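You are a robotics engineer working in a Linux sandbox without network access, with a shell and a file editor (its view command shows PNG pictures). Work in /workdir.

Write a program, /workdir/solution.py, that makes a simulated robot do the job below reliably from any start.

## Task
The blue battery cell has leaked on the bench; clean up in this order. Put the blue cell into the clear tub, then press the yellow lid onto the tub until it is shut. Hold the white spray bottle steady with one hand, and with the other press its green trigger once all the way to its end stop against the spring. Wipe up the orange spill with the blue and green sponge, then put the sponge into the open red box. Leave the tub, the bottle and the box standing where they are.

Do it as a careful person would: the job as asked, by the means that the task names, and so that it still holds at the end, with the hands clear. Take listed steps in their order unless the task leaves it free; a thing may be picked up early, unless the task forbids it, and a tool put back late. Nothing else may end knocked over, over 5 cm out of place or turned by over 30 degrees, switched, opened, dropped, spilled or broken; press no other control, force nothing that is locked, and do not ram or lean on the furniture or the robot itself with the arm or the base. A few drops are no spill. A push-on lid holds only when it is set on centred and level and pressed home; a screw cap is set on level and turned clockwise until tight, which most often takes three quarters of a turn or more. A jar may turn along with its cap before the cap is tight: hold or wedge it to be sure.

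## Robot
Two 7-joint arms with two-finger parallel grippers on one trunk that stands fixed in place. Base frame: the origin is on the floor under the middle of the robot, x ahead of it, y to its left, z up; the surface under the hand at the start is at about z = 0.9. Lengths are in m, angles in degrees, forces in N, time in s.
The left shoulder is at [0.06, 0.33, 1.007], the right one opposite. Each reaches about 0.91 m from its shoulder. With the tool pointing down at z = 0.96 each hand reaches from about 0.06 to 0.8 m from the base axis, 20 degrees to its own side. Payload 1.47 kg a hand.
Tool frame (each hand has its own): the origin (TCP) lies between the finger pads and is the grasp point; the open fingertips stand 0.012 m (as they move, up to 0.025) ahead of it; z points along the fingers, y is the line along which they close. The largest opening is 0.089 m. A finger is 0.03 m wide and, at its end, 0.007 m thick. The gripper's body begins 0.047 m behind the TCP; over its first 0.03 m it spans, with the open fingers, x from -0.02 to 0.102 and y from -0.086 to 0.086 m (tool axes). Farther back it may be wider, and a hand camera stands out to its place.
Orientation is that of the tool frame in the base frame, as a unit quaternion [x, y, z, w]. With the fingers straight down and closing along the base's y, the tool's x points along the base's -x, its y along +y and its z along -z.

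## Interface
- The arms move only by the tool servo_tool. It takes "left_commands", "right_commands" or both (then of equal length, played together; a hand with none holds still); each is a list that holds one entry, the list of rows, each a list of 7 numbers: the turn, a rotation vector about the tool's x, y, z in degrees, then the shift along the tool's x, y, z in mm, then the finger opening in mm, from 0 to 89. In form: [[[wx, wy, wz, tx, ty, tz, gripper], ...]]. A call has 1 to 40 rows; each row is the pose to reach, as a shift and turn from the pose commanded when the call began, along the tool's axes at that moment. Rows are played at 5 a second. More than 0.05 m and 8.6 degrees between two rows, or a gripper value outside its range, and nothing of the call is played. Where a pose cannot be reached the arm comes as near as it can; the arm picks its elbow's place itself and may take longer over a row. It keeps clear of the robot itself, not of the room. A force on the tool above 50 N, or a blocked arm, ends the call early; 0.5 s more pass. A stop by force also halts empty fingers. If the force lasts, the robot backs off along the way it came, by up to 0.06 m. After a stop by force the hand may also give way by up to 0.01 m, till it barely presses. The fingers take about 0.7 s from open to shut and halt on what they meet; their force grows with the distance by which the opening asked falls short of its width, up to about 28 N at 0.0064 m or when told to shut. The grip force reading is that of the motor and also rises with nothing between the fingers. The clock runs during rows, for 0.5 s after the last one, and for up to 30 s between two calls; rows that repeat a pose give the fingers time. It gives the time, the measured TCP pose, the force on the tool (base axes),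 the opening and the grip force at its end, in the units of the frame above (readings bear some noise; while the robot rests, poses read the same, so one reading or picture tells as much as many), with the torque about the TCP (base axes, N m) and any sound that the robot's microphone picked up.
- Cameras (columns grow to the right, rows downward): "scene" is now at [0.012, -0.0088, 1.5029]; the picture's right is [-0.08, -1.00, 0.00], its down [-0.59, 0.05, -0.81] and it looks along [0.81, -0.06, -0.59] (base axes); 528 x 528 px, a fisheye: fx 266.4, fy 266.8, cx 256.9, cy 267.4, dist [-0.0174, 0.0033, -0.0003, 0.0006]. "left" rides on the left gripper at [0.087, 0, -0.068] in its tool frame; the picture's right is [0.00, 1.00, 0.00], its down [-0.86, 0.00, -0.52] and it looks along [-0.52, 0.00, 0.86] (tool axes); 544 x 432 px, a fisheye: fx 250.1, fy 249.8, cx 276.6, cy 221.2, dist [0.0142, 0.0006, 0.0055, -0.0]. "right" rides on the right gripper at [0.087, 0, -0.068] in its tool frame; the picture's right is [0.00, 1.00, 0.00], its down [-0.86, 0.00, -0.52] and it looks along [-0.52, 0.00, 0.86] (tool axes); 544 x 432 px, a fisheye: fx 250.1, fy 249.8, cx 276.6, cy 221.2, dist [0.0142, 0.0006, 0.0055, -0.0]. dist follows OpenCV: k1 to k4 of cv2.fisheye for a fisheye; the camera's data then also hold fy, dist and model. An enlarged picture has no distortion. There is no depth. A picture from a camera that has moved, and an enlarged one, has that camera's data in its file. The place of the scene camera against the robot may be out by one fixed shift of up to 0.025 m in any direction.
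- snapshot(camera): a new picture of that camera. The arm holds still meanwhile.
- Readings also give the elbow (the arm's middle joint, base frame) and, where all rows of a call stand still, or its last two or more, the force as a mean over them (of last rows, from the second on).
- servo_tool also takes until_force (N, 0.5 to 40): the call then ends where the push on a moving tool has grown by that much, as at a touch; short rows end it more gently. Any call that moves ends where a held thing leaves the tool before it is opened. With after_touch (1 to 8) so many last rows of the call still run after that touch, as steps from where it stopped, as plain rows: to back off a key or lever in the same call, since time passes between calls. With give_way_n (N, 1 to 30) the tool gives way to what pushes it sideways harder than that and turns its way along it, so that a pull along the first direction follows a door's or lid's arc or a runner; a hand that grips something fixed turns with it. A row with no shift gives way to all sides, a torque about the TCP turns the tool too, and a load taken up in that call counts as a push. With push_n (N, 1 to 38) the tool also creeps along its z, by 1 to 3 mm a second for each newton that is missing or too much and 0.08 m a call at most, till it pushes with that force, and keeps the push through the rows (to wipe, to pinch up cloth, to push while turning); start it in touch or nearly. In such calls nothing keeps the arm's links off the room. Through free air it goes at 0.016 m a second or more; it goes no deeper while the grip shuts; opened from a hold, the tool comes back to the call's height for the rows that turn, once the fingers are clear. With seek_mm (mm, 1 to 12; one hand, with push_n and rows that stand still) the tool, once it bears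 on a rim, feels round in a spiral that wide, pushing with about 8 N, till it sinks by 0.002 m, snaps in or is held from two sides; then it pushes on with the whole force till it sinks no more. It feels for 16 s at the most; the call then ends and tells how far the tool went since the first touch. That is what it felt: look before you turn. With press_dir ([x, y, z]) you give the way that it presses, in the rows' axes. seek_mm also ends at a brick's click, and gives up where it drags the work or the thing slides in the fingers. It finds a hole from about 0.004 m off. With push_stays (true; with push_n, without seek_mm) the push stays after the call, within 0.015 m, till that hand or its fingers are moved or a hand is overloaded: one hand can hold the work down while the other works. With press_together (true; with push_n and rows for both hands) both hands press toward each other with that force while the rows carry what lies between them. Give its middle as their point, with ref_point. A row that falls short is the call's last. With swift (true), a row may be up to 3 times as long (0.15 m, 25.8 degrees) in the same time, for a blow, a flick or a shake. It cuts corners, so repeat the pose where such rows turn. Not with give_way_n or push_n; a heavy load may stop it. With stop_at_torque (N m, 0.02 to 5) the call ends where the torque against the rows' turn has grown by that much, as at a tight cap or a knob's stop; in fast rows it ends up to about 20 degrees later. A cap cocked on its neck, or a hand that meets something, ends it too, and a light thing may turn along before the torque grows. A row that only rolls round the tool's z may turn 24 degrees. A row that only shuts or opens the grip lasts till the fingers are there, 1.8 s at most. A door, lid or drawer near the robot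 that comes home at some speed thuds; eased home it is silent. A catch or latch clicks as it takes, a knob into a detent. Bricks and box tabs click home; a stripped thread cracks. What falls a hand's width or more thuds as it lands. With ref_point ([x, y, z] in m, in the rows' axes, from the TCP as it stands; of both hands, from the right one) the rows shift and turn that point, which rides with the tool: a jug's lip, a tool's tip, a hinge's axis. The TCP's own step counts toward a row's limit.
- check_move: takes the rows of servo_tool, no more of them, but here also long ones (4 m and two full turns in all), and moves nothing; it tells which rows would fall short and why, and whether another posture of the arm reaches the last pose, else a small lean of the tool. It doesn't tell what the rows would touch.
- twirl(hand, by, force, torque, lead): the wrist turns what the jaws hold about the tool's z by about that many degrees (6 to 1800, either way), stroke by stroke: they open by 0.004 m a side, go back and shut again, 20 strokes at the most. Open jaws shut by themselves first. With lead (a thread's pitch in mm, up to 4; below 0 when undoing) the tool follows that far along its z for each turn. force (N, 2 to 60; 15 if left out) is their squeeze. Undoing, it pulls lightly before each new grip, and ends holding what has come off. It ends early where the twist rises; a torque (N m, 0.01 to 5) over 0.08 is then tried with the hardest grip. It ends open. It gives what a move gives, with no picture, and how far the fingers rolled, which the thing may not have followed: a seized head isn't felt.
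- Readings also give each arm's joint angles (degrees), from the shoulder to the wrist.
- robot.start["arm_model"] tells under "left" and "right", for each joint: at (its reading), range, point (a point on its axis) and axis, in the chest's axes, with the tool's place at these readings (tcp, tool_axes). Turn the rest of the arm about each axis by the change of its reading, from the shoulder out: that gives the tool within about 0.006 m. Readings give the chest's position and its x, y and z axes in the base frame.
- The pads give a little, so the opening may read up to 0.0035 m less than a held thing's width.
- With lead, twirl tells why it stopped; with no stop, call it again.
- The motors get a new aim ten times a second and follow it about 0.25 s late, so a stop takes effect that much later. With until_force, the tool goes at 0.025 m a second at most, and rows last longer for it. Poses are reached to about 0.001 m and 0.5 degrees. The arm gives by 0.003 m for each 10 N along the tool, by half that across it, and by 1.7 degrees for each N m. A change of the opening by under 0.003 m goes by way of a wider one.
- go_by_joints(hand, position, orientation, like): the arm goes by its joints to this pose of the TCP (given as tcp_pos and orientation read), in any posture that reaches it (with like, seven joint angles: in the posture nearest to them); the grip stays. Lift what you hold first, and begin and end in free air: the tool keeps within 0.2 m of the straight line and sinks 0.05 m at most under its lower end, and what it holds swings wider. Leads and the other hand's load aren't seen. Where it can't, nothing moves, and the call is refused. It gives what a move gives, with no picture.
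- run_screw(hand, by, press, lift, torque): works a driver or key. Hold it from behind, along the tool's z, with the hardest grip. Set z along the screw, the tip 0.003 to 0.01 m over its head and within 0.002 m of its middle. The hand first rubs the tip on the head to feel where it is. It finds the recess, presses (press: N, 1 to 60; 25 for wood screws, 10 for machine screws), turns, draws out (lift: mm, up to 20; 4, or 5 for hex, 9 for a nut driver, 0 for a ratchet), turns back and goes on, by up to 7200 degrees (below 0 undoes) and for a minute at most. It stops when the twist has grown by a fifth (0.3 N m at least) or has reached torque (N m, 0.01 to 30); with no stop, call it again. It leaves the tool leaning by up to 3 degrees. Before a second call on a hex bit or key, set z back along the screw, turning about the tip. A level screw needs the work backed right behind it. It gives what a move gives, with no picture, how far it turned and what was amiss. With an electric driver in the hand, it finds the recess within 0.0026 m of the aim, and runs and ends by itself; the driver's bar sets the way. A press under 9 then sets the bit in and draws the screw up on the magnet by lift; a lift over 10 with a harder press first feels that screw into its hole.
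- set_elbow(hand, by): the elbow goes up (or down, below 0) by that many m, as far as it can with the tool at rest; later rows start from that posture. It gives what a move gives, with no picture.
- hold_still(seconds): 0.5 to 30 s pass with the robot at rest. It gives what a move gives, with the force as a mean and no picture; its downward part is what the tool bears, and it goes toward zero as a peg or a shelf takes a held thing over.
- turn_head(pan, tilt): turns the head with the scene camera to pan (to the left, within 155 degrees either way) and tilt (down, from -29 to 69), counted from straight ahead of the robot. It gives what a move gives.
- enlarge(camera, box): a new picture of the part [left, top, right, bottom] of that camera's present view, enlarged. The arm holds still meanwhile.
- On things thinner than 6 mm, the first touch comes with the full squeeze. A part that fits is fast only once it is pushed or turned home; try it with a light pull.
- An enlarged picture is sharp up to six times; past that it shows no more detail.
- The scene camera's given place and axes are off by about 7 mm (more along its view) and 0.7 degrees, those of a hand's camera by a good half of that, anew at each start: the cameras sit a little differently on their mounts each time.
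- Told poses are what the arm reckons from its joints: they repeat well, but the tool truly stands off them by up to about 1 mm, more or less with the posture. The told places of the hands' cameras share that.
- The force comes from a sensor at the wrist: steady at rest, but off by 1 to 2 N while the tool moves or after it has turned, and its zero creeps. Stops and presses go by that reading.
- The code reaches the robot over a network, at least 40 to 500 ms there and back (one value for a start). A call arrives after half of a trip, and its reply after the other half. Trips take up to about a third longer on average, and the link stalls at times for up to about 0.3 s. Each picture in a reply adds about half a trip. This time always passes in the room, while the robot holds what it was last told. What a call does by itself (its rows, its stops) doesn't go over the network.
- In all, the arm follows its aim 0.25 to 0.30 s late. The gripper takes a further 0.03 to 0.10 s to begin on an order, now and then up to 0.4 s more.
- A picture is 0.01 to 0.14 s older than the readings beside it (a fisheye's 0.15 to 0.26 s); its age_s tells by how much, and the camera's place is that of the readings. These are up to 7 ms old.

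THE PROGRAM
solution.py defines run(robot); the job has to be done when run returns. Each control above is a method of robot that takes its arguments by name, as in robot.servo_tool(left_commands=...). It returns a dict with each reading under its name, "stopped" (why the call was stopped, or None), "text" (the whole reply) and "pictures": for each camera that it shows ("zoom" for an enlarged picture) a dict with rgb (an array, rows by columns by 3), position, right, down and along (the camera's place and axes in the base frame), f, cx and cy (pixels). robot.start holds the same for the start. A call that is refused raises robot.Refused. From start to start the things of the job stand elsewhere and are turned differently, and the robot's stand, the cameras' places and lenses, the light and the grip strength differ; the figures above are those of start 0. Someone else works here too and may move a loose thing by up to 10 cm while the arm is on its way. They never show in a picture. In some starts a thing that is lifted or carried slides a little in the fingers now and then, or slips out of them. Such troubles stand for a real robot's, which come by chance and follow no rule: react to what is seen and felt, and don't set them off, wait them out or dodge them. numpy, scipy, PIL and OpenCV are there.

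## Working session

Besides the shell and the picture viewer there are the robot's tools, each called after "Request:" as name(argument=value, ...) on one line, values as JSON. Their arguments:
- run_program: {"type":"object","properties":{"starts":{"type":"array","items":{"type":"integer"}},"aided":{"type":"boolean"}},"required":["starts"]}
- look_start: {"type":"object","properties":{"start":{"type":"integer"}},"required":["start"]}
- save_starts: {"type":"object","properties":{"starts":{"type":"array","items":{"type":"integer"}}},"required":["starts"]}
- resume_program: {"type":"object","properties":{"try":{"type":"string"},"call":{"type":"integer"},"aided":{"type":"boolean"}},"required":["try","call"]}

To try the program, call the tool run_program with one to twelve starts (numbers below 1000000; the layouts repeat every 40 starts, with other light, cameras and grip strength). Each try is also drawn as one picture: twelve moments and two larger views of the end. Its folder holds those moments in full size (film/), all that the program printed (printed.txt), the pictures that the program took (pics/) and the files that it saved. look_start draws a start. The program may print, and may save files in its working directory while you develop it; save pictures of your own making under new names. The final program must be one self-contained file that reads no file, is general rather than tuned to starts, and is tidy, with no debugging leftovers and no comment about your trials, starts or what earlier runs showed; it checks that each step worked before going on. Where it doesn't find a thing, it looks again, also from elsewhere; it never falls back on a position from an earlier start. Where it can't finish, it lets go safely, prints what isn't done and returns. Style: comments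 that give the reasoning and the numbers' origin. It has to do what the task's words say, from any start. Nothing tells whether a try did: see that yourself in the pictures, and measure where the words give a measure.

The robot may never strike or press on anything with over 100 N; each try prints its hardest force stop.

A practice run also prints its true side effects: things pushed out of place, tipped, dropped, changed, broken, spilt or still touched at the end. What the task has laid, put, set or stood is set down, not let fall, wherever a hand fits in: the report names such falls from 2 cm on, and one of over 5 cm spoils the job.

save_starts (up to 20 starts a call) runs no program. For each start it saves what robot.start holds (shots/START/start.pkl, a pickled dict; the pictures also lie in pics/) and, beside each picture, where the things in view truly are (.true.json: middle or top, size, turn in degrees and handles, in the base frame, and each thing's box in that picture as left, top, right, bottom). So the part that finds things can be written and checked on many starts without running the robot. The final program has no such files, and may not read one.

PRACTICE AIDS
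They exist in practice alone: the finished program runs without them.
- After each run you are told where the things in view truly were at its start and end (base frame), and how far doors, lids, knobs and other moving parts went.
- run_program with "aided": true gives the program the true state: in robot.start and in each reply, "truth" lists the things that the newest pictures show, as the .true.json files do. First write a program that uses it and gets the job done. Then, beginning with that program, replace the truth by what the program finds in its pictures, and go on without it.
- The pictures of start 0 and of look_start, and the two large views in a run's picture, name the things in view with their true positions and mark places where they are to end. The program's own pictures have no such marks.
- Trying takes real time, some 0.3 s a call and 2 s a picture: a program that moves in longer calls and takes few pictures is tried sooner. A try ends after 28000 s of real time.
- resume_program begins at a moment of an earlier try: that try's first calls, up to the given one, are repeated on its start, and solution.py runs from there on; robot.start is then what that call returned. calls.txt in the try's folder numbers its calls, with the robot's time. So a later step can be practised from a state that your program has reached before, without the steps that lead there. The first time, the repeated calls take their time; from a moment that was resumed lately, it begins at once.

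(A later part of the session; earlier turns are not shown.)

```bash
cd /workdir; cat src/p52_find.py src/p54_tub.py src/p56_room.py src/p62_survey.py
```

```text
# ---------------------------------------------------------------- finding the coloured things

PATCH = 112                         # side of the small pictures in which things are fitted
ON_BENCH, ANY_WAY = [0, 1, 5], [0, 1, 2, 3, 4, 5]     # what may vary: shifts along x, y, z, turns about them


def coloured(thing):
    """The middle of the thing's coloured parts and the radius that they fill."""
    points = np.vstack([solid.outline() for colour, solid in thing.parts() if colour in COLOURS])
    middle = (points.min(0) + points.max(0)) / 2
    return middle, np.linalg.norm(points - middle, axis=1).max()


class Patch:
    """The surroundings of a thing in one view, as a pinhole camera aimed at it would show them."""

    def __init__(self, view, thing):
        middle, radius = coloured(thing)
        self.p, ahead = view.p, unit(middle - view.p)
        right = unit(np.cross(view.R[:, 1], ahead))
        self.R = np.column_stack([right, np.cross(ahead, right), ahead])
        spread = np.tan(np.arcsin(min(0.85, (1.15 * radius + 0.02) / np.linalg.norm(middle - view.p))))
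        self.focal = PATCH / 2 / spread
        self.detail = view.focal[0] / self.focal      # true pixels per pixel of the patch
        ticks = (np.arange(PATCH) - PATCH / 2) / self.focal
        self.colours = sorted({colour for colour, _ in PARTS[thing.name] if colour in COLOURS})
        self.free, red, *layers = view.sample(view.p + np.dstack([*np.meshgrid(ticks, ticks), np.ones((PATCH, PATCH))]) @ self.R.T,
                                              "free", "red", *self.colours)
        if thing.name != "box":      # its open lid may hide the thing
            self.free *= 1 - cv2.dilate(red, np.ones((3, 3)))
        self.seen = np.array(layers) * self.free

    def paint(self, parts):
        """What the layers would be, given the parts' colours, solids and outlines; far parts are painted first."""
        canvas = np.zeros((2 * PATCH, 2 * PATCH), np.uint8)
        for colour, _, outline in sorted(parts, key=lambda part: -part[1].distance(self.p)):
            d = (outline - self.p) @ self.R
            corners = 2 * (d[:, :2] / np.maximum(d[:, 2:], 0.02) * self.focal + PATCH / 2) + 0.5
            cv2.fillConvexPoly(canvas, cv2.convexHull((16 * corners).round().astype(np.int32)),
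                               self.colours.index(colour) + 1 if colour in self.colours else 0, shift=4)
        return self.free * [cv2.resize((canvas == i + 1).astype(np.float32), (PATCH, PATCH)) for i in range(len(self.colours))]


def painted(thing, patches):
    parts = [(colour, solid, solid.outline()) for colour, solid in thing.parts()]
    return [patch.paint(parts) for patch in patches]


def patches_of(thing, views):
    """Patches of the views that have the thing within their 62 degrees, or nearly."""
    return [Patch(view, thing) for view in views if unit(thing.middle() - view.p) @ view.R[:, 2] > 0.4]


def match(thing, views):
    """How well the thing, so placed, agrees with the views, from 0 to 1: the overlap of its colours
    with those seen in and closely round it. A thing that hardly shows gets little."""
    patches = patches_of(thing, views)
    both = either = 0.0
    for patch, drawn in zip(patches, painted(thing, patches)):
        near = blur(drawn.max(0), 3) > 0.05
        both += patch.detail * np.minimum(drawn, patch.seen).sum()
        either += patch.detail * (np.maximum(drawn, patch.seen) * near).sum()
    return both / (either + 20 * len(views) ** 0.5)


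def fit(thing, views, freedom, blurs=(5, 3, 2, 1, 1), axes=np.eye(3)):
    """Moves the thing, within its freedom along and about the axes, till it looks as in the views:
    Gauss-Newton steps on ever less blurred pictures. What the views leave open stays as it was."""
    patches = [patch for patch in patches_of(thing, views) if patch.free.any()]
    size = coloured(thing)[1]

    def moved(by):
        step = np.zeros(6)
        step[freedom] = by
        return Thing(thing.name, thing.p + axes @ step[:3], Rotation.from_rotvec(axes @ step[3:] / size).as_matrix() @ thing.R)

    for sigma in blurs if patches else ():
        nudge = 0.012 * size * (1 + sigma)
        drawn, *nudged = (painted(moved(by), patches) for by in np.vstack([np.zeros(len(freedom)), nudge * np.eye(len(freedom))]))
        normal, pull = 20 / size ** 2 * np.eye(len(freedom)), 0.0
        for i, patch in enumerate(patches):
            for c, seen in enumerate(patch.seen):
                slopes = np.array([blur(other[i][c] - drawn[i][c], sigma).ravel() for other in nudged]) / nudge
                miss = blur(seen - drawn[i][c], sigma).ravel()
                normal, pull = normal + patch.detail * slopes @ slopes.T, pull + patch.detail * slopes @ miss
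        thing = moved(np.clip(np.linalg.solve(normal, pull), -0.3 * size, 0.3 * size))
    return thing


def resting(name):
    """The ways a thing can lie: the height of its origin over the bench, its axes, and how likely
    that way is. The first is the usual one."""
    def turns(R, period):
        return turn(2, np.arange(0, period, 30)) @ R

    ways = {"lid": [(0, [np.eye(3)]), (SHUT_HEIGHT - LID_HEIGHT, [np.eye(3)])],
            "cell": [(0.0325, [np.eye(3)]), (0.009, turns(turn(1, 90), 180))],
            "sponge": [(0.016, turns(np.eye(3), 180)), (0.016, turns(turn(0, 180), 180)),
                       (0.033, turns(turn(0, 90), 360)), (0.048, turns(turn(1, 90), 360))]}
    return [(z, R, 0.9 if i else 1.0) for i, (z, axes) in enumerate(ways.get(name, [(0, turns(np.eye(3), 360))])) for R in axes]


def freedom_of(thing):
    return [0, 1] if thing.name == "lid" or thing.name == "cell" and standing(thing) else ON_BENCH


def search(name, views, prior):
    """Tries the thing, lying in every way, with each of its parts on each patch of that part's
    colour. prior(places) tells how likely places are. Gives the best fit and its match."""
    colours, centres = zip(*[(colour, solid.centre) for colour, solid in PARTS[name] if colour in COLOURS])
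    z, axes, usual = (np.array(column) for column in zip(*resting(name)))
    offsets = np.array(centres) @ np.swapaxes(axes, 1, 2)
    guesses = {}
    for view in views:
        for colour in set(colours):
            way, part = (index.astype(int) for index in grid(range(len(z)), np.nonzero(np.array(colours) == colour)[0]))
            for ray in view.blobs(colour):
                places = view.p + ray * ((BENCH + z[way] + offsets[way, part, 2] - view.p[2]) / ray[2])[:, None] - offsets[way, part]
                weight = prior(places) * usual[way]
                # A quick vote first: in how many views do the parts' middles fall on their colours?
                votes = weight * sum(other.sample((places + offsets[way, k])[None], colours[k])[0][0]
                                     for k in range(len(colours)) for other in views)
                for i in np.argsort(-votes)[:16]:
                    if votes[i] > 0:
                        guesses.setdefault((*(places[i] / 0.012).round(), way[i]), (Thing(name, places[i], axes[way[i]]), weight[i]))
    for keep, blurs in ((8, (7, 5, 3)), (3, (5, 3, 2, 1, 1)), (1, ())):
        likely = sorted(guesses.values(), key=lambda guess: -match(guess[0], views) * guess[1])[:keep]
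        guesses = {i: (fit(thing, views, freedom_of(thing), blurs), weight) for i, (thing, weight) in enumerate(likely)}
    return (guesses[0][0], match(guesses[0][0], views)) if guesses else (None, 0.0)

# ---------------------------------------------------------------- finding the tub

# The tub has no colour of its own, but three level circles show: radius, height, and weight.
# They are its rim, its label's upper edge and its foot.
TUB_CIRCLES = [(0.048, TUB_HEIGHT, 1.0), (0.047, 0.070, 0.3), (0.0428, 0.003, 1.0)]


def find_tub(views, middle, half, step, prior):
    """The place within a square where edges run best along the tub's circles, and the share of
    the circles that they cover. Doubled angles make an edge count whichever side is brighter."""
    places = sheet(at_height(middle, BENCH), half + 0.055, step)
    offsets = sheet(np.zeros(3), 0.055, step)
    twice = 2 * np.radians(azimuth(offsets))
    score, shown = 0.0, 0.0
    for radius, z, weight in TUB_CIRCLES:
        band = np.exp(-0.5 * ((np.linalg.norm(offsets, axis=-1) - radius) / (0.0005 + 0.7 * step)) ** 2)
        cosine = sine = seen = 0.0
        for view in views:
            grey, edge, free, tint = view.sample(places + z * UP, "grey", "edge", "free", "tint")
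            slopes = np.gradient(blur(grey, max(0.8, 0.001 / step)))
            angle, edge = 2 * np.arctan2(slopes[1], slopes[0]), edge * free * (blur(tint, 0.002 / step) < 0.15)
            cosine, sine, seen = cosine + edge * np.cos(angle), sine + edge * np.sin(angle), seen + free
        band *= weight / band.sum()
        score += cv2.filter2D(cosine, -1, band * np.cos(twice)) + cv2.filter2D(sine, -1, band * np.sin(twice))
        shown += cv2.filter2D(seen, -1, band)
    score /= np.maximum(shown, 0.6 * len(views) * sum(weight for *_, weight in TUB_CIRCLES))
    best = np.unravel_index((score * prior(places) * (np.abs(places - middle)[..., :2].max(-1) <= half)).argmax(), score.shape)
    return Thing("tub", places[best], np.eye(3)), float(score[best])

# ---------------------------------------------------------------- the bench, its fixtures and the spill

def edge_points(views):
    """Places of the edges that three pictures from nearby viewpoints show. Each pixel of the first
    is tried at all distances from 0.2 to 2 m, a pixel of parallax apart, against the other two.
    Also gives the places where lines of sight pass through the bench's plane to something lower."""
    for view in views:
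        view.layers["detail"] = np.tanh(8 * (blur(view.layers["grey"], 0.7) - blur(view.layers["grey"], 3)))
    own = views[0].layers
    rows, columns = own["grey"].shape
    rays = views[0].rays(np.dstack(np.meshgrid(np.arange(0, columns, 2), np.arange(0, rows, 2))))
    step, misses = 0.06, []
    for nearness in np.arange(0.5, 5, step):
        (a, free_a), (b, free_b) = (view.sample(views[0].p + rays / nearness, "detail", "free") for view in views[1:])
        miss = blur(np.abs(a - own["detail"][::2, ::2]) + np.abs(b - own["detail"][::2, ::2]), 1.5)
        misses.append(np.where(free_a * free_b > 0.5, miss, 0.55))      # what is hidden might match, too
    misses = np.array(misses)
    best = misses[1:-1].argmin(0) + 1
    before, least, after = (np.take_along_axis(misses, best[None] + k, 0)[0] for k in (-1, 0, 1))
    rival = np.where(np.abs(np.arange(len(misses))[:, None, None] - best) > 2, misses, 9).min(0)
    sure = (least < 0.6 * rival) & (own["free"][::2, ::2] > 0.5)
    # A match counts where its neighbours agree, and only on the edge itself, not in its halo.
    agree = sum(np.roll(sure, k, (0, 1)) & (np.abs(np.roll(best, k, (0, 1)) - best) < 2) for k in zip(*np.mgrid[-2:3, -2:3].reshape(2, -1)))
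    slope = np.hypot(*np.gradient(blur(own["grey"], 1)))
    sure &= (agree > 12) & (slope > np.maximum(0.015, 0.6 * cv2.dilate(slope, np.ones((7, 7)))))[::2, ::2]
    nearness = 0.5 + step * (best + (before - after) / (2 * np.maximum(before, after) - 2 * least + 1e-6))
    # The distance is unsure by 15 mm at 1 m, growing with its square. Taking the far end of that
    # sinks marks on the bench into it.
    distance = 1 / nearness[sure, None]
    points = views[0].p + rays[sure] * (distance + 0.015 * distance ** 2)
    down = rays[sure][points[:, 2] < BENCH - 0.12]
    return points[distance[:, 0] < 0.9], views[0].p + down * (BENCH - views[0].p[2]) / down[:, 2:]


class Fixtures:
    """Whatever else stands about, as columns under the points seen on it, in a grid of 1 cm."""
    LOW, CELLS = np.array([-0.3, -1.3, BENCH - 0.04]), np.array([160, 260, 64])

    def __init__(self, points):
        count = np.histogramdd(100 * (points[points[:, 2] > BENCH + 0.012] - self.LOW), [np.arange(n + 1) for n in self.CELLS])[0]
        filled = (count > 0) & (27 * ndimage.uniform_filter(count, 3) > 4.5)      # lone points are mismatches
        filled = np.maximum.accumulate(filled[..., ::-1], -1)[..., ::-1]
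        self.field = ndimage.distance_transform_edt(~filled, 0.01) if filled.any() else np.ones(self.CELLS)

    def distance(self, P):
        cells = 100 * (P.reshape(-1, 3) - self.LOW) - 0.5
        return ndimage.map_coordinates(self.field, cells.T, order=1, mode="nearest").reshape(P.shape[:-1])


def edge_contrast(views, lines, out, apart):
    """How much brighter it is just inside each line of points than outside. A camera beyond the
    line also sees the bench's side, whose lower edge misleads, so it counts for little."""
    steps = shown = 0.0
    for view in views:
        (inner, free), (outer, also) = (view.sample(lines + side * apart * out, "grey", "free") for side in (-1, 1))
        weight = free * also * np.where(((view.p - lines) * out).sum(-1) < 0, 1.0, 0.25)
        steps += (weight * np.clip(np.log((inner + 0.1) / (outer + 0.1)), -0.1, 0.3)).sum(-1)
        shown += weight.sum(-1)
    return steps / np.maximum(shown, 0.25 * len(views) * lines.shape[-2])


def find_bench(views, points, gaps):
    """The rectangle round the points, and short of the gaps, whose sides stand out best against the darker floor."""
    def side(az):
        out, along = heading(az), heading(az + 90)
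        depths = (points @ out).max() + np.arange(0.01, 0.8, 0.005)
        span = np.linspace((points @ along).min() - 0.1, (points @ along).max() + 0.1, 60)
        contrast = edge_contrast(views, depths[:, None, None] * out + span[:, None] * along + BENCH * UP, out, 0.005)
        contrast -= 0.003 * np.searchsorted(np.sort(gaps[(gaps @ along > span[0]) & (gaps @ along < span[-1]) & (gaps @ out > depths[0])] @ out), depths)
        return contrast.max(), depths[contrast.argmax()]

    yaw = max(np.arange(0, 90, 0.5), key=lambda yaw: sum(side(yaw + az)[0] ** 2 for az in (0, 90, 180, 270)))
    high, low = np.reshape([side(yaw + az)[1] for az in (0, 90, 180, 270)], (2, 2))
    return Bench(turn(2, yaw)[:2, :2] @ (high - low) / 2, yaw, (high + low) / 2)


def refine_edge(bench, view, p):
    """Shifts the bench so that its edge nearest to p lies where this close view shows it, if it does."""
    out, shifts = bench.outward(p), np.arange(-0.025, 0.025, 0.001)
    line = at_height(p, BENCH) + bench.inside(p) * out + np.linspace(-0.14, 0.14, 57)[:, None] * np.cross(UP, out)
    contrast = edge_contrast([view], line + shifts[:, None, None] * out, out, 0.002)
    if contrast.max() > 0.1:
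        bench.p = bench.p + np.median(shifts[contrast > 0.9 * contrast.max()]) * out


def find_spill(views, middle, half, step):
    """The points of a square on the bench that are orange in most of the views that show them.
    Gaps of 12 mm are filled, since a glare may lie on the liquid."""
    places = sheet(at_height(middle, BENCH), half, step)
    orange, free = np.swapaxes([view.sample(places, "orange", "free") for view in views], 0, 1)
    wet = (orange * free).sum(0) > 0.45 * np.maximum(free.sum(0), 0.5 * len(views))
    return places, ndimage.binary_fill_holes(wet | ndimage.binary_closing(wet, iterations=round(0.006 / step)))

# ---------------------------------------------------------------- looking over the bench

def scan(job, hand, cameras, R, cost):
    """Takes a hand's camera to the best of these places and gives three pictures from there,
    7 cm apart in a triangle, so that an edge of any direction shows its distance."""
    places, corners = cameras - R @ CAMERA, ring(0.04, 0, 3)
    found = job.plan.reach(hand, [(places + corner, R) for corner in corners], job.rig.opening[hand], cost, job.load(hand))
    i = job.go(hand, found, "to a lookout")
    views = [job.view(hand)]
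    for corner in corners[1::-1]:
        job.rig.move(hand, (places[i] + corner, R[i]))
        views.append(job.view(hand))
    return views


def near_lookout(job, hand, drift):
    """Fingers down, half a metre over the near edge: this shows the near half of the bench."""
    x, y, az = grid((0.28, 0.22, 0.16), (0.3, 0.36), (0, -15, 15))
    cameras = np.column_stack([x, y * (1 if hand == "left" else -1), 0 * x + BENCH + 0.5]) + drift
    return scan(job, hand, cameras, tool(az), np.abs(az) / 30 + 5 * (y - x))


def far_lookout(job, hand, middle):
    """Camera on top and as far out as the arm goes, to one side of the middle: the far half."""
    ahead, aside, tilt, az = grid(np.arange(-0.3, 0.11, 0.05), (0.28, 0.2, 0.1), (30, 40, 50), (0, -20, 20))
    way = azimuth(middle)
    cameras = at_height(middle, BENCH + 0.48) + ahead[:, None] * heading(way) + aside[:, None] * heading(way + (90 if hand == "left" else -90))
    return scan(job, hand, cameras, tool(way + az, tilt, 180), tilt / 40 + np.abs(az) / 40 - 8 * (ahead + aside))


def look_round(job):
    """Each hand's pictures from its near and its far lookout. Every further round looks from
    places 8 cm off in a new direction, so what was hidden may show."""
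    drift = 0.08 * heading(140 * job.rounds) * (job.rounds > 0)
    job.rounds += 1
    views = {hand: near_lookout(job, hand, drift) for hand in sorted(HANDS, key=lambda h: -abs(job.rig.pose(h)[0][1]))}
    if job.bench is None:
        find_things(job, ("box", "lid", "sponge"), [own[0] for own in views.values()])
    middle = np.mean([thing.p for thing in job.things.values()] or [(0.55, 0, BENCH)], 0) + drift
    for hand in sorted(HANDS, key=lambda h: np.linalg.norm(middle - job.rig.arms[h].shoulder)):
        views[hand] += far_lookout(job, hand, middle)
    return views


def find_things(job, names, views):
    """Notes those of the named things that show anywhere in the views. The things of one job lie
    together, so a place 0.8 m from the others counts half; that rules out look-alikes in the room."""
    for name in names:
        middle = np.mean([thing.p for thing in job.things.values()] or [(0.55, 0, BENCH)], 0)
        job.find(name, views, middle, 1.0, lambda places: 1 / (1 + ((places - middle) ** 2).sum(-1) / 0.8 ** 2))


def survey(job):
    """Finds the bench, the things, the spill, and everything else that stands in the way."""
    for hand in HANDS:
        job.rig.fingers(hand, OPEN)
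    own = look_round(job)
    for hand, views in own.items():
        error = mount_error(views)
        job.mount[hand] = job.mount[hand] + error
        for view in views:
            view.p = view.p + view.tool[1] @ error
    triples = [views[k:k + 3] for views in own.values() for k in (0, 3)]
    points, gaps = (np.vstack(column) for column in zip(*map(edge_points, triples)))
    views = [triple[0] for triple in triples]
    job.things, job.bench, job.plan.obstacles = Things(), None, {"bench": job.plan.obstacles["bench"]}
    find_things(job, ("box", "lid", "sponge"), views)
    job.bench = find_bench(views, np.array([job.things[name].p for name in ("box", "lid", *job.things)]), gaps)
    find_things(job, ("sponge", "bottle", "cell", "tub"), views)
    # What was seen within 2 cm of a thing is that thing; near a shoulder it is the arm.
    room = job.plan.room(np.column_stack([points, 0 * points[:, 0]])[:, None], ("bench",))
    apart = np.min([np.linalg.norm(points - arm.shoulder, axis=1) for arm in job.rig.arms.values()], 0)
    job.plan.obstacles.update(bench=job.bench.solids(), fixtures=[Fixtures(points[(room > 0.02) & (apart > 0.17)])])
    places, wet = find_spill(views, job.bench.p, 0.8, 0.004)
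    patches, _ = ndimage.label(wet & (job.bench.inside(places) > 0))
    sizes = np.bincount(patches[patches > 0], minlength=1)
    missing = [name for name in PARTS if name not in job.things] + ["spill"] * int(sizes.max() < 20)
    if missing:
        raise Trouble("not found: " + ", ".join(missing))
    job.spill = places[patches == sizes.argmax()]
```

```bash
cd /workdir; cat src/p60_job.py src/p90_main.py; cat dev/f6.py
```

```text
# ---------------------------------------------------------------- looking, going, picking, putting

CAMERA = np.array([0.087, 0.0, -0.068])     # a hand's camera in its tool axes
OPEN = 0.089
# The least match that counts as a find: about two thirds of what each thing gets in plain sight.
ENOUGH = {"box": 0.55, "lid": 0.55, "sponge": 0.5, "bottle": 0.42, "cell": 0.4, "tub": 0.24}


class Things(dict):
    def __missing__(self, name):
        raise Trouble(f"the {name} has not been found")


class Job:
    """What the robot knows of the bench, and the moves that all steps share."""

    def __init__(self, robot):
        self.rig = Rig(robot)
        self.plan = Planner(self.rig)
        self.mount = {hand: np.zeros(3) for hand in HANDS}
        self.things, self.bench, self.spill = Things(), None, None
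        self.rounds, self.sprayed, self.bottle_home = 0, False, None
        self.held = dict.fromkeys(HANDS)      # per hand: the thing, in tool axes
        self.rest = {}
        # Till the bench has been seen, the hands stay over anything as tall as the bottle.
        self.plan.obstacles["bench"] = [block((0.2, 2), 2, (0, BENCH + 0.28))]

    def note(self, thing):
        self.things[thing.name] = thing
        self.plan.obstacles[thing.name] = thing.solids()

    def load(self, hand):
        return self.held[hand].filling() if self.held[hand] else NO_LOAD

    def holder(self, name):
        return next((hand for hand in HANDS if self.held[hand] and self.held[hand].name == name), None)

    def holds(self, hand):
        """The cell and the lid keep the fingers apart; the sponge, which gives, shows as 3 to 5 N of grip force."""
        name = self.held[hand].name
        low, high = {"cell": (0.012, 0.024), "lid": (0.004, 0.013), "sponge": (0.008, 0.065)}[name]
        return low < self.rig.width(hand) < high and self.rig.state[hand + "_finger_force"] > 1.0

    def check_hold(self, hand):
        if not self.holds(hand):
            raise Trouble(f"the {self.held[hand].name} is not in the fingers")

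    def back_off(self, hand):
        """Takes a hand 6 cm up or back, whichever way has more room, unless it is in the open."""
        arm, (p, R) = self.rig.arms[hand], self.rig.pose(hand)
        ways = unit([UP, -R[:, 2], UP - R[:, 2], UP + unit(arm.shoulder - p)])
        steps = p + np.array([0, 0.02, 0.04, 0.06])[:, None, None] * ways
        room = self.plan.hand_room(steps, np.broadcast_to(R, steps.shape + (3,)), self.rig.opening[hand], self.load(hand))
        if room[0, 0] < 0.03:
            score = np.minimum(room, 0.04).sum(0) - (arm.spare_reach(steps[-1], R) < 0) * 0.03
            self.rig.glide(hand, steps[-1, score.argmax()], until_force=12)

    def swing(self, hand, goal):
        """Goes to a posture on the joints' straight line; tells whether the arm kept to it. The tool
        goes by rows, since over a distance go_by_joints may pick quite another posture. Rows let
        the elbow drift, so it is put right on the spot before it is 5 cm off or short of room."""
        rig, plan, arm = self.rig, self.plan, self.rig.arms[hand]
        line = np.linspace(rig.joints(hand), goal, int(np.abs(goal - rig.joints(hand)).max() / 5) + 2)[1:]
        other = plan.standing(OTHER[hand])
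        while len(line):
            q, count = rig.joints(hand), 0
            for meant in line:
                q = arm.follow(q, *arm.pose(meant))[0]
                room, wanted = plan.arm_room(hand, np.array([q, meant]), other)
                if count and (plan.apart(hand, q, meant) > 0.05 or room < min(wanted, 0.02) - 0.005 or arm.slack(q) < 3):
                    break
                count += 1
            rig.move(hand, *zip(*arm.pose(line[:count])), speed=0.24)
            meant, line = line[count - 1], line[count:]
            if plan.apart(hand, rig.joints(hand), meant) > 0.02:
                rig.settle(hand, meant)
            if plan.apart(hand, rig.joints(hand), meant) > 0.06 or np.linalg.norm(rig.pose(hand)[0] - arm.pose(meant)[0]) > 0.01:
                return False
        return True

    def go(self, hand, found, what):
        """Goes to the last posture of the first of the found runs to which there is a way; gives
        that run's candidate. Where the arm strays from the way, it is planned anew from there."""
        for _, candidate, postures in found:
            for _ in range(3):
                way = self.plan.way(hand, postures[-1], self.load(hand), self.bench, [run[0] for *_, run in self.parking(hand)])
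                if way is None:
                    break
                if all(self.swing(hand, q) for q in way):
                    return candidate
        raise Trouble(f"the {hand} hand finds no way {what}")

    def parking(self, hand):
        """Postures of an arm drawn back to its own side, out of the other's way."""
        if not self.rest.get(hand):
            side = 1 if hand == "left" else -1
            x, y, az = grid((0.16, 0.22, 0.28), (0.38, 0.44, 0.50), (-30, 0, 30, 60))
            places = np.column_stack([x, side * y, 0 * x + BENCH + 0.42])
            self.rest[hand] = self.plan.reach(hand, [(places, tool(side * az))], OPEN, 3 * (x - y), other=None)
        return self.rest[hand]

    def park(self, hand):
        if not any(self.plan.apart(hand, self.rig.joints(hand), postures[0]) < 0.06 for _, _, postures in self.parking(hand)):
            self.go(hand, self.parking(hand), "to its parking place")

    def alone(self, hand, poses, opening, cost=0.0, keep=1, **options):
        """Plans for one arm as if the other were parked."""
        other = self.plan.body(OTHER[hand], first(self.parking(OTHER[hand]), "parking place")[2][0], OPEN)
        return self.plan.reach(hand, poses, opening, cost, other=np.concatenate(other), keep=keep, **options)

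    def nearer(self, p):
        return min(HANDS, key=lambda hand: np.linalg.norm(p - self.rig.arms[hand].shoulder))

    def view(self, hand):
        """A picture of a hand's camera. Pictures are a quarter of a second old, hence the pause."""
        self.rig.call("hold_still", seconds=0.5)
        picture = self.rig.call("snapshot", camera=hand)["pictures"][hand]
        (p, R), other = self.rig.pose(hand), OTHER[hand]
        return View(picture, (p, R), self.mount[hand]).without(
            *self.plan.body(other, self.rig.joints(other), self.rig.width(other)), *self.plan.body(hand, self.rig.joints(hand), OPEN)[:2],
            placed(np.vstack([sight_spheres(self.rig.width(hand)), self.load(hand) + (0, 0, 0, 0.008)]), p, R))

    def viewpoints(self, hand, target, name, slant, unlike):
        """Tool poses that set the camera 0.22 m from a point of the named thing, their costs, and the
        room that the hand needs. The point lies 20 degrees off the tool's z, or as far from a load;
        the fingers begin at 45. The view should have that slant and differ from those in unlike."""
        az, lean, roll = grid(np.arange(0, 360, 30), (1, 20, 35, 50, 65), np.arange(0, 360, 30))
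        sight, load = tool(az, lean, roll), self.load(hand)
        aside = np.degrees(np.arctan2(CAMERA[0] - load[:, 0] - load[:, 3], load[:, 2] - CAMERA[2]))
        R = sight @ turn(1, np.clip(aside.min(initial=40) - 20, -8, 20))
        line = target - np.linspace(0.03, 0.22, 8)[:, None] * sight[:, None, :, 2]
        hidden = self.plan.room(np.concatenate([line, np.full(line.shape[:2] + (1,), 0.015)], -1),
                                ("bench",) if name == "box" else ("bench", name)) < 0
        cost = ((lean - slant) / 30) ** 2 + 4.0 * hidden
        if name == "bottle":      # from behind, its white head hides the green parts
            cost += 6 * np.maximum(0, heading(az) @ self.things[name].R[:, 0] - 0.3)
        for view in unlike:
            cost += 6 * np.maximum(0, sight[:, :, 2] @ unit(target - view.p) - 0.65)
        # An empty hand gets room to open there.
        return [(line[:, -1] - R @ CAMERA, R)], cost, load if self.held[hand] else hand_spheres(OPEN)[:20] + (0, 0, 0, 0.008)

    def face(self, hand, target, name="", slant=0, unlike=()):
        """A close view of a point, by this hand unless the other one gets a clearly better one."""
        def price(h):
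            poses, cost, load = self.viewpoints(h, target, name, slant, unlike)
            return cheapest(self.alone(h, poses, self.rig.opening[h], cost, load=load))

        own = price(hand)
        if own > 2 and price(OTHER[hand]) < own - 1.5:
            hand = OTHER[hand]
        poses, cost, load = self.viewpoints(hand, target, name, slant, unlike)
        self.park(OTHER[hand])
        self.go(hand, self.plan.reach(hand, poses, self.rig.opening[hand], cost, load), "to a viewpoint")
        return self.view(hand)

    def unmixed(self, name, views):
        """The views less the other things, which may hide the named one or share its colours."""
        others = [self.things[other].filling(0.006) for other in FILLING if other != name and other in self.plan.obstacles]
        return [view.without(*others) for view in views]

    def find(self, name, views, middle, radius, likely=lambda places: 1.0):
        """Notes a thing if the views show it within that radius, on the bench and not inside
        anything else; tells whether they do."""
        def prior(places):
            free = np.linalg.norm((places - middle)[..., :2], axis=-1) < radius
            if self.bench:
                probes = np.concatenate([places + 0.012 * UP, 0 * places[..., :1]], -1)[..., None, :]
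                free &= (self.bench.inside(places) > -0.01) & (self.plan.room(probes, ("bench", "cell", name)) > 0.004)
            return free * likely(places)

        views = self.unmixed(name, views)
        thing, quality = find_tub(views, middle, radius, 0.001 if radius < 0.2 else 0.003, prior) if name == "tub" else search(name, views, prior)
        if quality > ENOUGH[name]:
            self.note(thing)
        return quality > ENOUGH[name]

    def spot(self, name, view):
        """Whether a close view shows a thing within 2 cm of where it was; if so, its place is corrected."""
        before = self.things[name]
        if name == "tub":
            return self.find(name, [view], before.p, 0.02)
        views = self.unmixed(name, [view])
        thing = fit(before, views, freedom_of(before))
        if match(thing, views) < ENOUGH[name] or np.linalg.norm(thing.p - before.p) > 0.02:
            return False
        if name in ("box", "bottle"):      # one view leaves their places open, so the last three count
            views += before.views[:2]
            thing = fit(thing, views, ON_BENCH)
            thing.views = views
        self.note(thing)
        return True

    def inspect(self, name, hand=None, slant=0, unlike=()):
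        """Looks at a thing from close by, and gives the picture that shows it. Someone may have moved
        it by up to 10 cm; but a new place counts only if two views from different sides agree on it."""
        vain = []
        for _ in range(4):
            target = self.things[name].middle()
            view = self.face(hand or self.nearer(target), target, name, max(slant, 25 * len(vain[:1])), [*unlike, *vain])
            if self.spot(name, view):
                return view
            vain.append(view)
            if len(vain) > 1 and self.find(name, vain[-2:], target, 0.125):
                vain = []
        raise Trouble(f"the {name} is not where it was")

    def approach(self, hand, name, runs, opening, skip):
        """runs(thing) offers runs of poses at a thing, and their costs. Goes to the last pose of
        the best and looks once more from there, since someone may have moved the thing meanwhile;
        gives the run as that look corrects it. If the thing does not show where it was, it is
        inspected anew; if it then turns out to have stayed, it was only hidden."""
        stayed = False
        for _ in range(4):
            self.park(OTHER[hand])
            before = self.things[name]
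            poses, cost = runs(before)
            i = self.go(hand, self.plan.reach(hand, poses, opening, cost, self.load(hand), skip), f"to the {name}")
            if not self.spot(name, self.view(hand)) and not stayed:
                self.inspect(name, hand, 50 if name == "bottle" else 20)
                stayed = np.linalg.norm(self.things[name].p - before.p) < 0.01
            elif np.trace(before.R.T @ self.things[name].R) > 2.95:      # turned by under 13 degrees
                return [(p[i], R[i]) for p, R in runs(self.things[name])[0]]
        raise Trouble(f"the {name} does not stay put")

    def take(self, hand, name, squeeze):
        """Shuts the fingers on a thing and notes how it lies in the hand."""
        thing, (p, R) = self.things[name], self.rig.pose(hand)
        self.rig.fingers(hand, squeeze)
        self.held[hand] = Thing(name, R.T @ (thing.p - p), R.T @ thing.R)
        del self.plan.obstacles[name]

    def let_go(self, hand, opening):
        """Opens the fingers and notes the thing where they leave it."""
        held, (p, R) = self.held[hand], self.rig.pose(hand)
        self.rig.fingers(hand, opening)
        self.held[hand] = None
        self.note(Thing(held.name, p + R @ held.p, R @ held.R))

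    def lower(self, hand, p, force=2.0, beyond=0.006):
        """Goes straight down to where the hand or its load should touch; tells whether it did.
        A touch more than 15 mm too early is a mishap."""
        self.rig.move(hand, p + 0.015 * UP, until_force=6, rest=1)
        return bool(self.rig.glide(hand, p - beyond * UP, speed=0.012, until_force=force))


def first(found, what):
    if not found:
        raise Trouble(f"there is no {what}")
    return found[0]


def cheapest(found):
    return found[0][0] if found else np.inf


def holding(held, p, R):
    """Tool poses that bring a held thing, given in tool axes, to the poses p, R."""
    R = R @ held.R.T
    return p - R @ held.p, R

# ---------------------------------------------------------------- the whole job

# Each step, and the things that are looked for anew when it has gone wrong.
STEPS = [("look over the bench", survey, ()),
         ("put the cell into the tub", tub_the_cell, ("tub", "cell")),
         ("shut the tub", shut_the_tub, ("lid", "tub")),
         ("spray once", spray, ("bottle",)),
         ("wipe up the spill", wipe, ("box", "sponge")),
         ("put the sponge into the box", box_the_sponge, ("box", "sponge"))]


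def recover(job, names):
    """After a mishap: notes what the hands have lost, takes them clear and looks for these things anew."""
    job.rig.call("hold_still", seconds=1.0)
    for hand in HANDS:
        if job.held[hand] and not job.holds(hand):
            job.rig.fingers(hand, job.rig.width(hand) + 0.01)
            job.held[hand] = None
        job.back_off(hand)
    if names:
        for hand in HANDS:
            job.park(hand)
        views = [view for own in look_round(job).values() for view in own[::3]]
        for name in names:
            if not job.holder(name) and not (name == "tub" and lid_on_tub(job)):
                find_things(job, [name], views)


def persist(job, what, step, names=()):
    """Tries a step up to five times; every step takes up the work from where things stand."""
    for attempt in range(5):
        try:
            if attempt:
                recover(job, names)
            return step(job) or True
        except Trouble as trouble:
            print(f"While trying to {what}: {trouble}")
    return False


def stand_clear(job):
    """Sets down whatever is still in a hand, and parks both."""
    for hand in HANDS:
        if job.held[hand]:
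            set_down(job, hand)
        job.back_off(hand)
    for hand in HANDS:
        job.park(hand)


def run(robot):
    job = Job(robot)
    todo = list(STEPS)
    while todo and persist(job, *todo[0]):
        todo.pop(0)
    persist(job, "take the hands clear", stand_clear)
    print("Not done: " + "; ".join(what for what, *_ in todo) if todo else "All done.")
from f5 import *
def volume(views,sig=1.5,lone=0.1):
    for view in views:
        view.layers["detail"] = np.tanh(8 * (blur(view.layers["grey"], 0.7) - blur(view.layers["grey"], 3)))
    own = views[0].layers
    rows, columns = own["grey"].shape
    rays = views[0].rays(np.dstack(np.meshgrid(np.arange(0, columns, 2), np.arange(0, rows, 2)))).astype(np.float32)
    step, misses = 0.06, []
    for nearness in np.arange(0.5, 5, step):
        (a, fa), (b, fb) = (view.sample(views[0].p + rays / nearness, "detail", "free") for view in views[1:])
        a,b=(blur(np.abs(x - own["detail"][::2, ::2]), sig) for x in (a,b))
        misses.append([a,b,fa>0.5,fb>0.5])
    return rays,np.array(misses,np.float32)
def points(views,rays,vol,lone=0.1,ratio=0.6,agr=12,sl=0.015,hid=0.55,mix=0):
    own=views[0].layers; step=0.06
    a,b,fa,fb=np.swapaxes(vol,0,1)
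    both=(a+b)*(1-mix)+2*mix*np.minimum(a,b)
    misses=np.where(fa*fb>0,both,np.minimum(hid,np.where(fa+fb>0,2*(a*fa+b*fb)+lone,9)))
    best = misses[1:-1].argmin(0) + 1
    before, least, after = (np.take_along_axis(misses, best[None] + k, 0)[0] for k in (-1, 0, 1))
    rival = np.where(np.abs(np.arange(len(misses))[:, None, None] - best) > 2, misses, 9).min(0)
    sure = (least < ratio * rival) & (own["free"][::2, ::2] > 0.5)
    agree = sum(np.roll(sure, k, (0, 1)) & (np.abs(np.roll(best, k, (0, 1)) - best) < 2) for k in zip(*np.mgrid[-2:3, -2:3].reshape(2, -1)))
    slope = np.hypot(*np.gradient(blur(own["grey"], 1)))
    sure &= (agree > agr) & (slope > np.maximum(sl, 0.6 * cv2.dilate(slope, np.ones((7, 7)))))[::2, ::2]
    nearness = 0.5 + step * (best + (before - after) / (2 * np.maximum(before, after) - 2 * least + 1e-6))
    distance = 1 / nearness[sure, None]
    P = views[0].p + rays[sure] * (distance + 0.015 * distance ** 2)
    return P[distance[:, 0] < 0.9]
VAR=eval(sys.argv[1])
for r in sys.argv[2:]:
    S,TT=triples(r); out=[[] for _ in VAR]
    for t in TT:
        for k in range(3):
            views=t[k:]+t[:k]; rays,vol=volume(views)
            for o,kw in zip(out,VAR): o.append(points(views,rays,vol,**kw))
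    for o,kw in zip(out,VAR): report(r[4:]+' '+str(VAR.index(kw)),*evaluate(r,np.vstack(o),S)[:2])
```

```bash
cd /workdir; cat src/p70_carry.py src/p71_drag.py
```

```text
# ---------------------------------------------------------------- carrying the cell and the sponge

HOME = {"cell": "tub", "sponge": "box"}


def by_thickness(held):
    return held.name == "sponge" and abs(held.R[1, 2]) > 0.7


def openings(held):
    """Openings to approach, to hold and to let go. The sponge is soft, and is squeezed to about half."""
    if held.name == "sponge":
        return (0.070, 0.014, 0.044) if by_thickness(held) else (0.086, 0.038, 0.076)
    return (0.060, 0.0, 0.028) if held.name == "cell" else (0.030, 0.0, 0.030)


def standing(cell):
    return abs(cell.R[2, 2]) > 0.7


def grips(thing):
    """Costs and tool poses, in the thing's axes, that take it across its width from above. Leaning
    fingers reach farther, and so does a sponge taken by one end."""
    upright = thing.name == "cell" and standing(thing)
    along = heading(azimuth(thing.R[:, 2] if thing.name == "cell" and not upright else thing.R[:, 0]))
    kinds = [(0, 0, 0), (20, 180, 0), (35, 180, 0), (50, 180, 0)]
    if thing.name == "sponge":
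        kinds += [(20, 0, 0.03), (35, 0, 0.03), (35, 180, 0.03), (55, 180, 0.03)]
    for lean, roll, back in kinds:
        R = tool(azimuth(along), lean, roll)
        # The pads' middle is 12 mm ahead of the TCP and 12 mm from the tips, which are 30 mm wide.
        lowest = BENCH + (0.003 if thing.name == "cell" else 0.009) - 0.012 * R[2, 2] + 0.015 * abs(R[2, 0])
        pads = at_height(thing.p - back * along, thing.p[2] + 0.014 if upright else max(lowest, thing.p[2]))
        yield lean / 60 + 20 * back, (thing.R.T @ (pads - 0.012 * R[:, 2] - thing.p), thing.R.T @ R)


def grasp_runs(thing, grip):
    """The grasp, and the pose 7 cm back from it, halfway between upward and along the fingers."""
    if thing.name == "cell" and standing(thing):
        side, askew = np.arange(0, 360, 15), 0
    else:
        side, askew = grid((0, 180), (0, -10, 10, -20, 20))      # the fingers straighten a thing that lies askew
    axes = thing.turned(side + askew)
    p, R = thing.p + axes @ grip[0], axes @ grip[1]
    return [(p, R), (p + 0.07 * unit(UP - R[..., 2]), R)], np.abs(askew) / 10


def on_floor(held, R, shift, gap):
    """TCP places, from the foot of the tub or box, that leave the held thing that gap over its floor."""
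    filling = placed(FILLING[held.name], 0 * shift, R @ held.R)
    return shift - R @ held.p + (FLOOR + gap - (filling[..., 2] - filling[..., 3]).min(-1))[:, None] * UP


def cell_spots(held):
    """The cell standing or lying in the tub: tool places and axes, gaps and costs."""
    yaw, pitch, x, gap = grid(np.arange(0, 360, 15), (0, 90, 180, 270), (0, -0.012, 0.012, -0.024, 0.024), (0, 0.008))
    R = turn(2, yaw) @ turn(1, pitch) @ turn(2, 90 - azimuth(held.R[1])) @ held.R.T
    cost = np.where(R[:, 2, 2] < -0.3, np.abs(x) / 0.04 + gap / 0.008, np.inf)
    return on_floor(held, R, x[:, None] * heading(yaw), gap), R, gap, cost


def settling(p, R):
    """For poses of the sponge in the box's axes: how high its middle comes to rest when it tips
    about its lowest corner, and how far it would then lie beyond the walls, 144 x 94 mm apart."""
    rows, half = np.arange(len(p)), SPONGE_HALF
    face = (np.abs(R[:, 2]) / half * (1.3, 1.0, 0.8)).argmax(1)      # when in doubt, the worse face
    normal = R[rows, :, face] * np.sign(R[rows, 2, face])[:, None]
    tip = Rotation.from_rotvec(unit(np.cross(normal, UP) + 1e-9) * np.arccos(np.clip(normal[:, 2:], -1, 1))).as_matrix()
    corners = p[:, None] + (balls((-1, 1), (-1, 1), (-1, 1), 0)[:, :3] * half) @ np.swapaxes(R, 1, 2)
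    pivot = corners[rows, corners[..., 2].argmin(1)][:, None]
    lying = pivot + (corners - pivot) @ np.swapaxes(tip, 1, 2)
    return FLOOR + half[face], (np.abs(lying[..., :2]) - (0.072, 0.047)).max((1, 2))


def best_of_each(cost, kind, count):
    """Indices of the few cheapest of each kind, cheapest first."""
    order = np.lexsort((cost, kind))
    order = order[np.arange(len(order)) - np.searchsorted(kind[order], kind[order]) < count]
    return order[np.argsort(cost[order])]


def sponge_spots(job, hand, held):
    """The same for the sponge, in the box's axes. Room is short between the walls, the open lid
    and the end of the arm's reach, so random poses are bred for wide margins and for a sponge
    that sinks little and ends under the rim."""
    box, arm, random = job.things["box"], job.rig.arms[hand], np.random.default_rng(0)
    count = 30000
    lean = random.normal(0, (12, 35, 15), (count, 3)) + random.integers(4, size=(count, 3)) * (90, 0, 180)
    R = turn(2, lean[:, 2]) @ turn(1, lean[:, 1]) @ turn(0, lean[:, 0]) @ held.R.T
    R[:count // 3] = Rotation.random(count // 3, random).as_matrix()
    low, high = np.array([(-0.045, 0.045), (-0.025, 0.025), (0, 0.03)]).T      # its place, and the gap under it
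    spot = random.uniform(low, high, (count, 3)) * random.random((count, 1))
    for step in (0.2, 0.15, 0.1, 0.07, 0.05, 0.03, 0.02, 0.0):
        p = on_floor(held, R, spot * (1, 1, 0), spot[:, 2])
        over = box.p + p @ box.R.T + (0.072 - spot[:, 2:]) * UP
        margin = np.where(R[:, 2, 2] < 0, arm.spare_reach(over, box.R @ R) + 0.004, -1)
        some = np.argsort(margin < -0.03, kind="stable")[:5000]
        p, R, spot, margin = p[some], R[some], spot[some], margin[some]
        for rise in (0, 0.02, 0.045):
            margin = np.minimum(margin, job.plan.hand_room(
                box.p + p @ box.R.T + rise * UP, box.R @ R, openings(held)[2], held.filling(), ("bench", "sponge")))
        middle = p + R @ held.p
        rest, beyond = settling(middle, R @ held.R)
        sink = middle[:, 2] - rest
        cost = (np.interp(sink, (0, 0.017, 0.04, 0.1), (0, 0.7, 3, 30)) + np.interp(margin, (-1, 0.002, 0.008), (1000, 2.5, 0))
                + np.maximum(np.interp(rest, (0.019, 0.033, 0.048), (0, 0.8, 6)), np.interp(beyond, (-0.002, 0.02), (0, 5))))
        best = best_of_each(cost, (4 * R[:, :, 2]).round() @ (1, 9, 81) + 999 * (R[:, :2, 0] > 0) @ (1, 2), 12)[:200]
        result = p[best], R[best], spot[best, 2], np.where((margin[best] > 0.002) & (sink[best] < 0.041), cost[best], np.inf)
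        parents = np.concatenate([best, random.choice(best, 2000)])
        noise = random.normal(0, step, (len(parents), 6))
        noise[:len(best)] = 0
        R = Rotation.from_rotvec(noise[:, :3]).as_matrix() @ R[parents]
        spot = np.clip(spot[parents] + 0.05 * noise[:, 3:], low, high)
    return result


def face_down(held):
    """The sponge's axes when it lies flat under the fingers, whichever face is up."""
    return turn(0, 0 if held.R[2, 2] < 0 else 180)


def stow_runs(job, hand, held):
    """For a place of the tub or box: the poses that set the held thing in, and those over its rim."""
    p, R, gap, cost = cell_spots(held) if held.name == "cell" else sponge_spots(job, hand, held)

    def runs(home):
        low, axes = home.p + p @ home.R.T, home.R @ R
        return [(low, axes), (low + (home.middle()[2] - BENCH + 0.012 - gap)[:, None] * UP, axes)], cost
    return runs


def in_hand(name, grip):
    return Thing(name, -grip[1].T @ grip[0], grip[1].T)


def grasp_cost(job, hand, thing, grip):
    poses, cost = grasp_runs(thing, grip)
    return cheapest(job.alone(hand, poses, openings(in_hand(thing.name, grip))[0], cost, skip=(thing.name, "bench")))


def stow_cost(job, hand, held):
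    poses, cost = stow_runs(job, hand, held)(job.things[HOME[held.name]])
    return cheapest(job.alone(hand, poses, openings(held)[2], cost, load=held.filling(), skip=(held.name, "bench")))


def choose_grip(job, name, errand):
    """The hand and grip that take a thing best and also serve for what is to be done with it, if there are any."""
    options = []
    for hand in HANDS:
        for cost, grip in grips(job.things[name]):
            cost += grasp_cost(job, hand, job.things[name], grip)
            if np.isfinite(cost):
                options.append((cost + errand(hand, in_hand(name, grip)), hand, grip))
    cost, *choice = min(options, key=lambda option: option[0], default=[np.inf])
    return choice if np.isfinite(cost) else None


def pick(job, name, hand, grip):
    wide, squeeze, _ = openings(in_hand(name, grip))
    job.rig.fingers(hand, wide)
    (p, R), (over, _) = job.approach(hand, name, lambda thing: grasp_runs(thing, grip), wide, (name, "bench"))
    job.rig.move(hand, (over, R), p + 0.7 * (over - p))
    job.rig.move(hand, p, until_force=6)
    job.take(hand, name, squeeze)
    job.rig.move(hand, over, speed=0.1)
    job.check_hold(hand)


def set_down(job, hand, suits=lambda thing: True):
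    """Sets the held thing on a free spot of the bench, the way up that it was taken; the sponge,
    which may have changed hands, goes on the face that is turned away from the fingers."""
    held, level = job.held[hand], job.things[job.held[hand].name]
    if held.name == "sponge":
        face = (np.abs(held.R[2]) / SPONGE_HALF).argmax()
        level = Thing("sponge", (BENCH + SPONGE_HALF[face]) * UP, Rotation.align_vectors(-UP, held.R[2] * np.eye(3)[face])[0].as_matrix())
    x, y, yaw = grid(np.arange(0.2, 0.7, 0.05), np.arange(-0.6, 0.61, 0.05), np.arange(0, 360, 45))
    places, axes = np.column_stack([x, y, 0 * x + level.p[2]]), level.turned(yaw)
    room = job.plan.room(np.column_stack([places, 0 * x])[:, None], ("bench",))
    cost = np.where((room > 0.08) & (job.bench.inside(places) > 0.025), 5 * np.hypot(x - 0.45, y)
                    + np.interp(np.minimum(room, job.bench.inside(places)), (0, 0.08, 0.15), (6, 1, 0)), np.inf)
    p, R = holding(held, places, axes)
    job.park(OTHER[hand])
    runs = job.plan.reach(hand, [(p, R), (p + 0.06 * UP, R)], openings(held)[0],
                          cost, job.load(hand), () if held.name == "lid" else ("bench",), keep=60)
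    i = job.go(hand, (run for run in runs if suits(Thing(held.name, places[run[1]], axes[run[1]]))), "to a free spot")
    job.lower(hand, p[i], beyond=0.012)
    job.let_go(hand, openings(held)[0])
    job.back_off(hand)


def stow(job, hand):
    """Sets the cell into the tub or the sponge into the box."""
    held = job.held[hand]
    release = openings(held)[2]
    (p, R), (over, _) = job.approach(hand, HOME[held.name], stow_runs(job, hand, held), release, ("bench",))
    job.check_hold(hand)
    job.rig.move(hand, (over, R))
    job.lower(hand, p, beyond=0.008)
    if (job.rig.pose(hand)[0] + R @ held.p)[2] > BENCH + 0.065:      # it would sink by more than 45 mm
        job.rig.move(hand, over, speed=0.08)
        raise Trouble(f"the {held.name} does not go down into the {HOME[held.name]}")
    job.let_go(hand, release)
    job.rig.move(hand, over, speed=0.08)


def cell_in_tub(job):
    x, y, z = job.things["cell"].p - job.things["tub"].p
    return z < 0.045 and np.hypot(x, y) < 0.042


def tub_the_cell(job):
    """A grip that cannot reach into the tub comes last: the cell is then set down halfway and taken anew."""
    job.inspect("tub")
    for _ in range(3):
        if not job.holder("cell"):
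            if cell_in_tub(job):
                return
            choice = choose_grip(job, "cell", lambda hand, held: min(stow_cost(job, hand, held), 12.0))
            if not choice:
                raise Trouble("there is no way to take the cell")
            pick(job, "cell", *choice)
        hand = job.holder("cell")
        if np.isfinite(stow_cost(job, hand, job.held[hand])):
            stow(job, hand)
            if not job.spot("cell", job.view(hand)):      # from straight above a standing cell shows no blue
                job.inspect("cell", hand, 20)
        else:
            takers = [(cost + stow_cost(job, h, in_hand("cell", grip)), h, grip) for h in HANDS for cost, grip in grips(job.things["cell"])]
            _, taker, grip = min(takers, key=lambda taker: taker[0])
            set_down(job, hand, lambda cell: grasp_cost(job, taker, cell, grip) < 2.0)
    if job.holder("cell") or not cell_in_tub(job):
        raise Trouble("the cell is not in the tub")

# ---------------------------------------------------------------- dragging the lid or the sponge

# Half the width of each, the height of its top, and the press that makes it follow the fingertips.
FLAT = {"lid": (LID_RADIUS, LID_HEIGHT, 10.0), "sponge": (0.05, 2 * SPONGE_HALF[2], 3.0)}


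def fingertips_on(point):
    """Shut fingers on a point, with costs; where they lean, it is their lower corner that presses."""
    az, lean, roll = grid(np.arange(0, 360, 20), (0, 20, 35, 50, 65), (0, 180))
    R = tool(az, lean, roll)
    corner = -0.015 * np.sign(R[:, 2, 0].round(6))[:, None] * R[:, :, 0]
    return point - tip_ahead(0.0) * R[:, :, 2] - corner, R, lean


def drag_runs(thing, goal):
    """The lid lags by up to a fifth of the way, so the fingers start behind its middle. It lags least under a corner."""
    shift = goal - thing.p
    p, R, lean = fingertips_on(at_height(thing.p - 0.1 * shift * (thing.name == "lid"), BENCH + FLAT[thing.name][1]))
    return [(p, R), (p + shift, R), (p + shift + 0.05 * UP, R), (p + 0.05 * UP, R)], np.abs(lean - 25) / 40


def drag(job, hand, name, goal):
    rig = job.rig
    rig.fingers(hand, 0.0)
    (start, R), (end, _), (above, _), (over, _) = job.approach(hand, name, lambda thing: drag_runs(thing, goal), 0.0, (name, "bench"))
    rig.move(hand, (over, R))
    if not job.lower(hand, start, force=1.5):
        raise Trouble(f"the fingertips did not meet the {name}")
    press = dict(push_n=FLAT[name][2], press_dir=(-R[2]).tolist())
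    rig.move(hand, rig.aim[hand][0], rest=3, **press)
    rig.move(hand, at_height(end, rig.aim[hand][0][2]), speed=0.06, **press)
    rig.move(hand, above)
    job.note(Thing(name, goal, job.things[name].R))


def elbow_room(job, name, places):
    """How much room a flat thing would have round it at these places."""
    probes = np.concatenate([places[..., :2], 0 * places[..., :2] + (BENCH + 0.008, FLAT[name][0])], -1)
    return job.plan.room(probes[..., None, :], ("bench", name))


def drag_toward(job, name, goals, cost):
    """Drags a thing one leg, of 25 cm at most, along the best way to any of the goals. Tight
    places and the spill make a way count as longer."""
    thing = job.things[name]
    spots = sheet(thing.p, 0.72, 0.06).reshape(-1, 3)
    nodes = np.vstack([thing.p, goals, spots[(job.bench.inside(spots) > 0.05) & (spots[:, 0] < thing.p[0] + 0.1)]])
    length = np.linalg.norm(nodes[:, None] - nodes, axis=-1)
    a, b = np.nonzero((length > 0.005) & (length < 0.25))
    line = np.linspace(nodes[a], nodes[b], 10)
    room = elbow_room(job, name, line)
    wet = np.linalg.norm((line - job.spill.mean(0))[..., :2], axis=-1) < FLAT[name][0] + 0.035
    free = room.min(0) > np.where(a == 0, np.minimum(room[0] - 0.003, 0.005), 0.005)
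    graph = np.zeros_like(length)
    graph[a, b] = free * (0.1 + length[a, b] * (1 + 4 * wet + 2 * np.clip(1 - room / 0.05, 0, 1)).mean(0))
    for _ in range(40):
        total, before = dijkstra(graph, indices=0, return_predecessors=True)
        stop = 1 + (total[1:len(goals) + 1] + cost).argmin()
        if not np.isfinite(total[stop]):
            break
        while before[stop]:
            stop = before[stop]
        poses, price = drag_runs(thing, nodes[stop])
        price, hand = min((cheapest(job.alone(h, poses, 0.0, price, skip=(name, "bench"))), h) for h in HANDS)
        if np.isfinite(price):
            return drag(job, hand, name, nodes[stop])
        graph[0, stop] = 0
    raise Trouble(f"there is no way to drag the {name}")


def fetch_sponge(job, errand):
    """Takes the sponge; if the open fingers have no room round it, it is first dragged into the open."""
    for _ in range(3):
        job.inspect("sponge")
        choice = choose_grip(job, "sponge", errand)
        if choice:
            return pick(job, "sponge", *choice)
        goals = sheet(job.things["sponge"].p, 0.2, 0.04).reshape(-1, 3)
        goals = goals[job.bench.inside(goals) > 0.07]
        far = np.min([np.linalg.norm(goals - arm.shoulder, axis=1) for arm in job.rig.arms.values()], 0)
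        drag_toward(job, "sponge", goals, 10 * np.maximum(0, 0.045 - elbow_room(job, "sponge", goals)) + np.maximum(0, far - 0.6))
    raise Trouble("there is no way to take the sponge")
```

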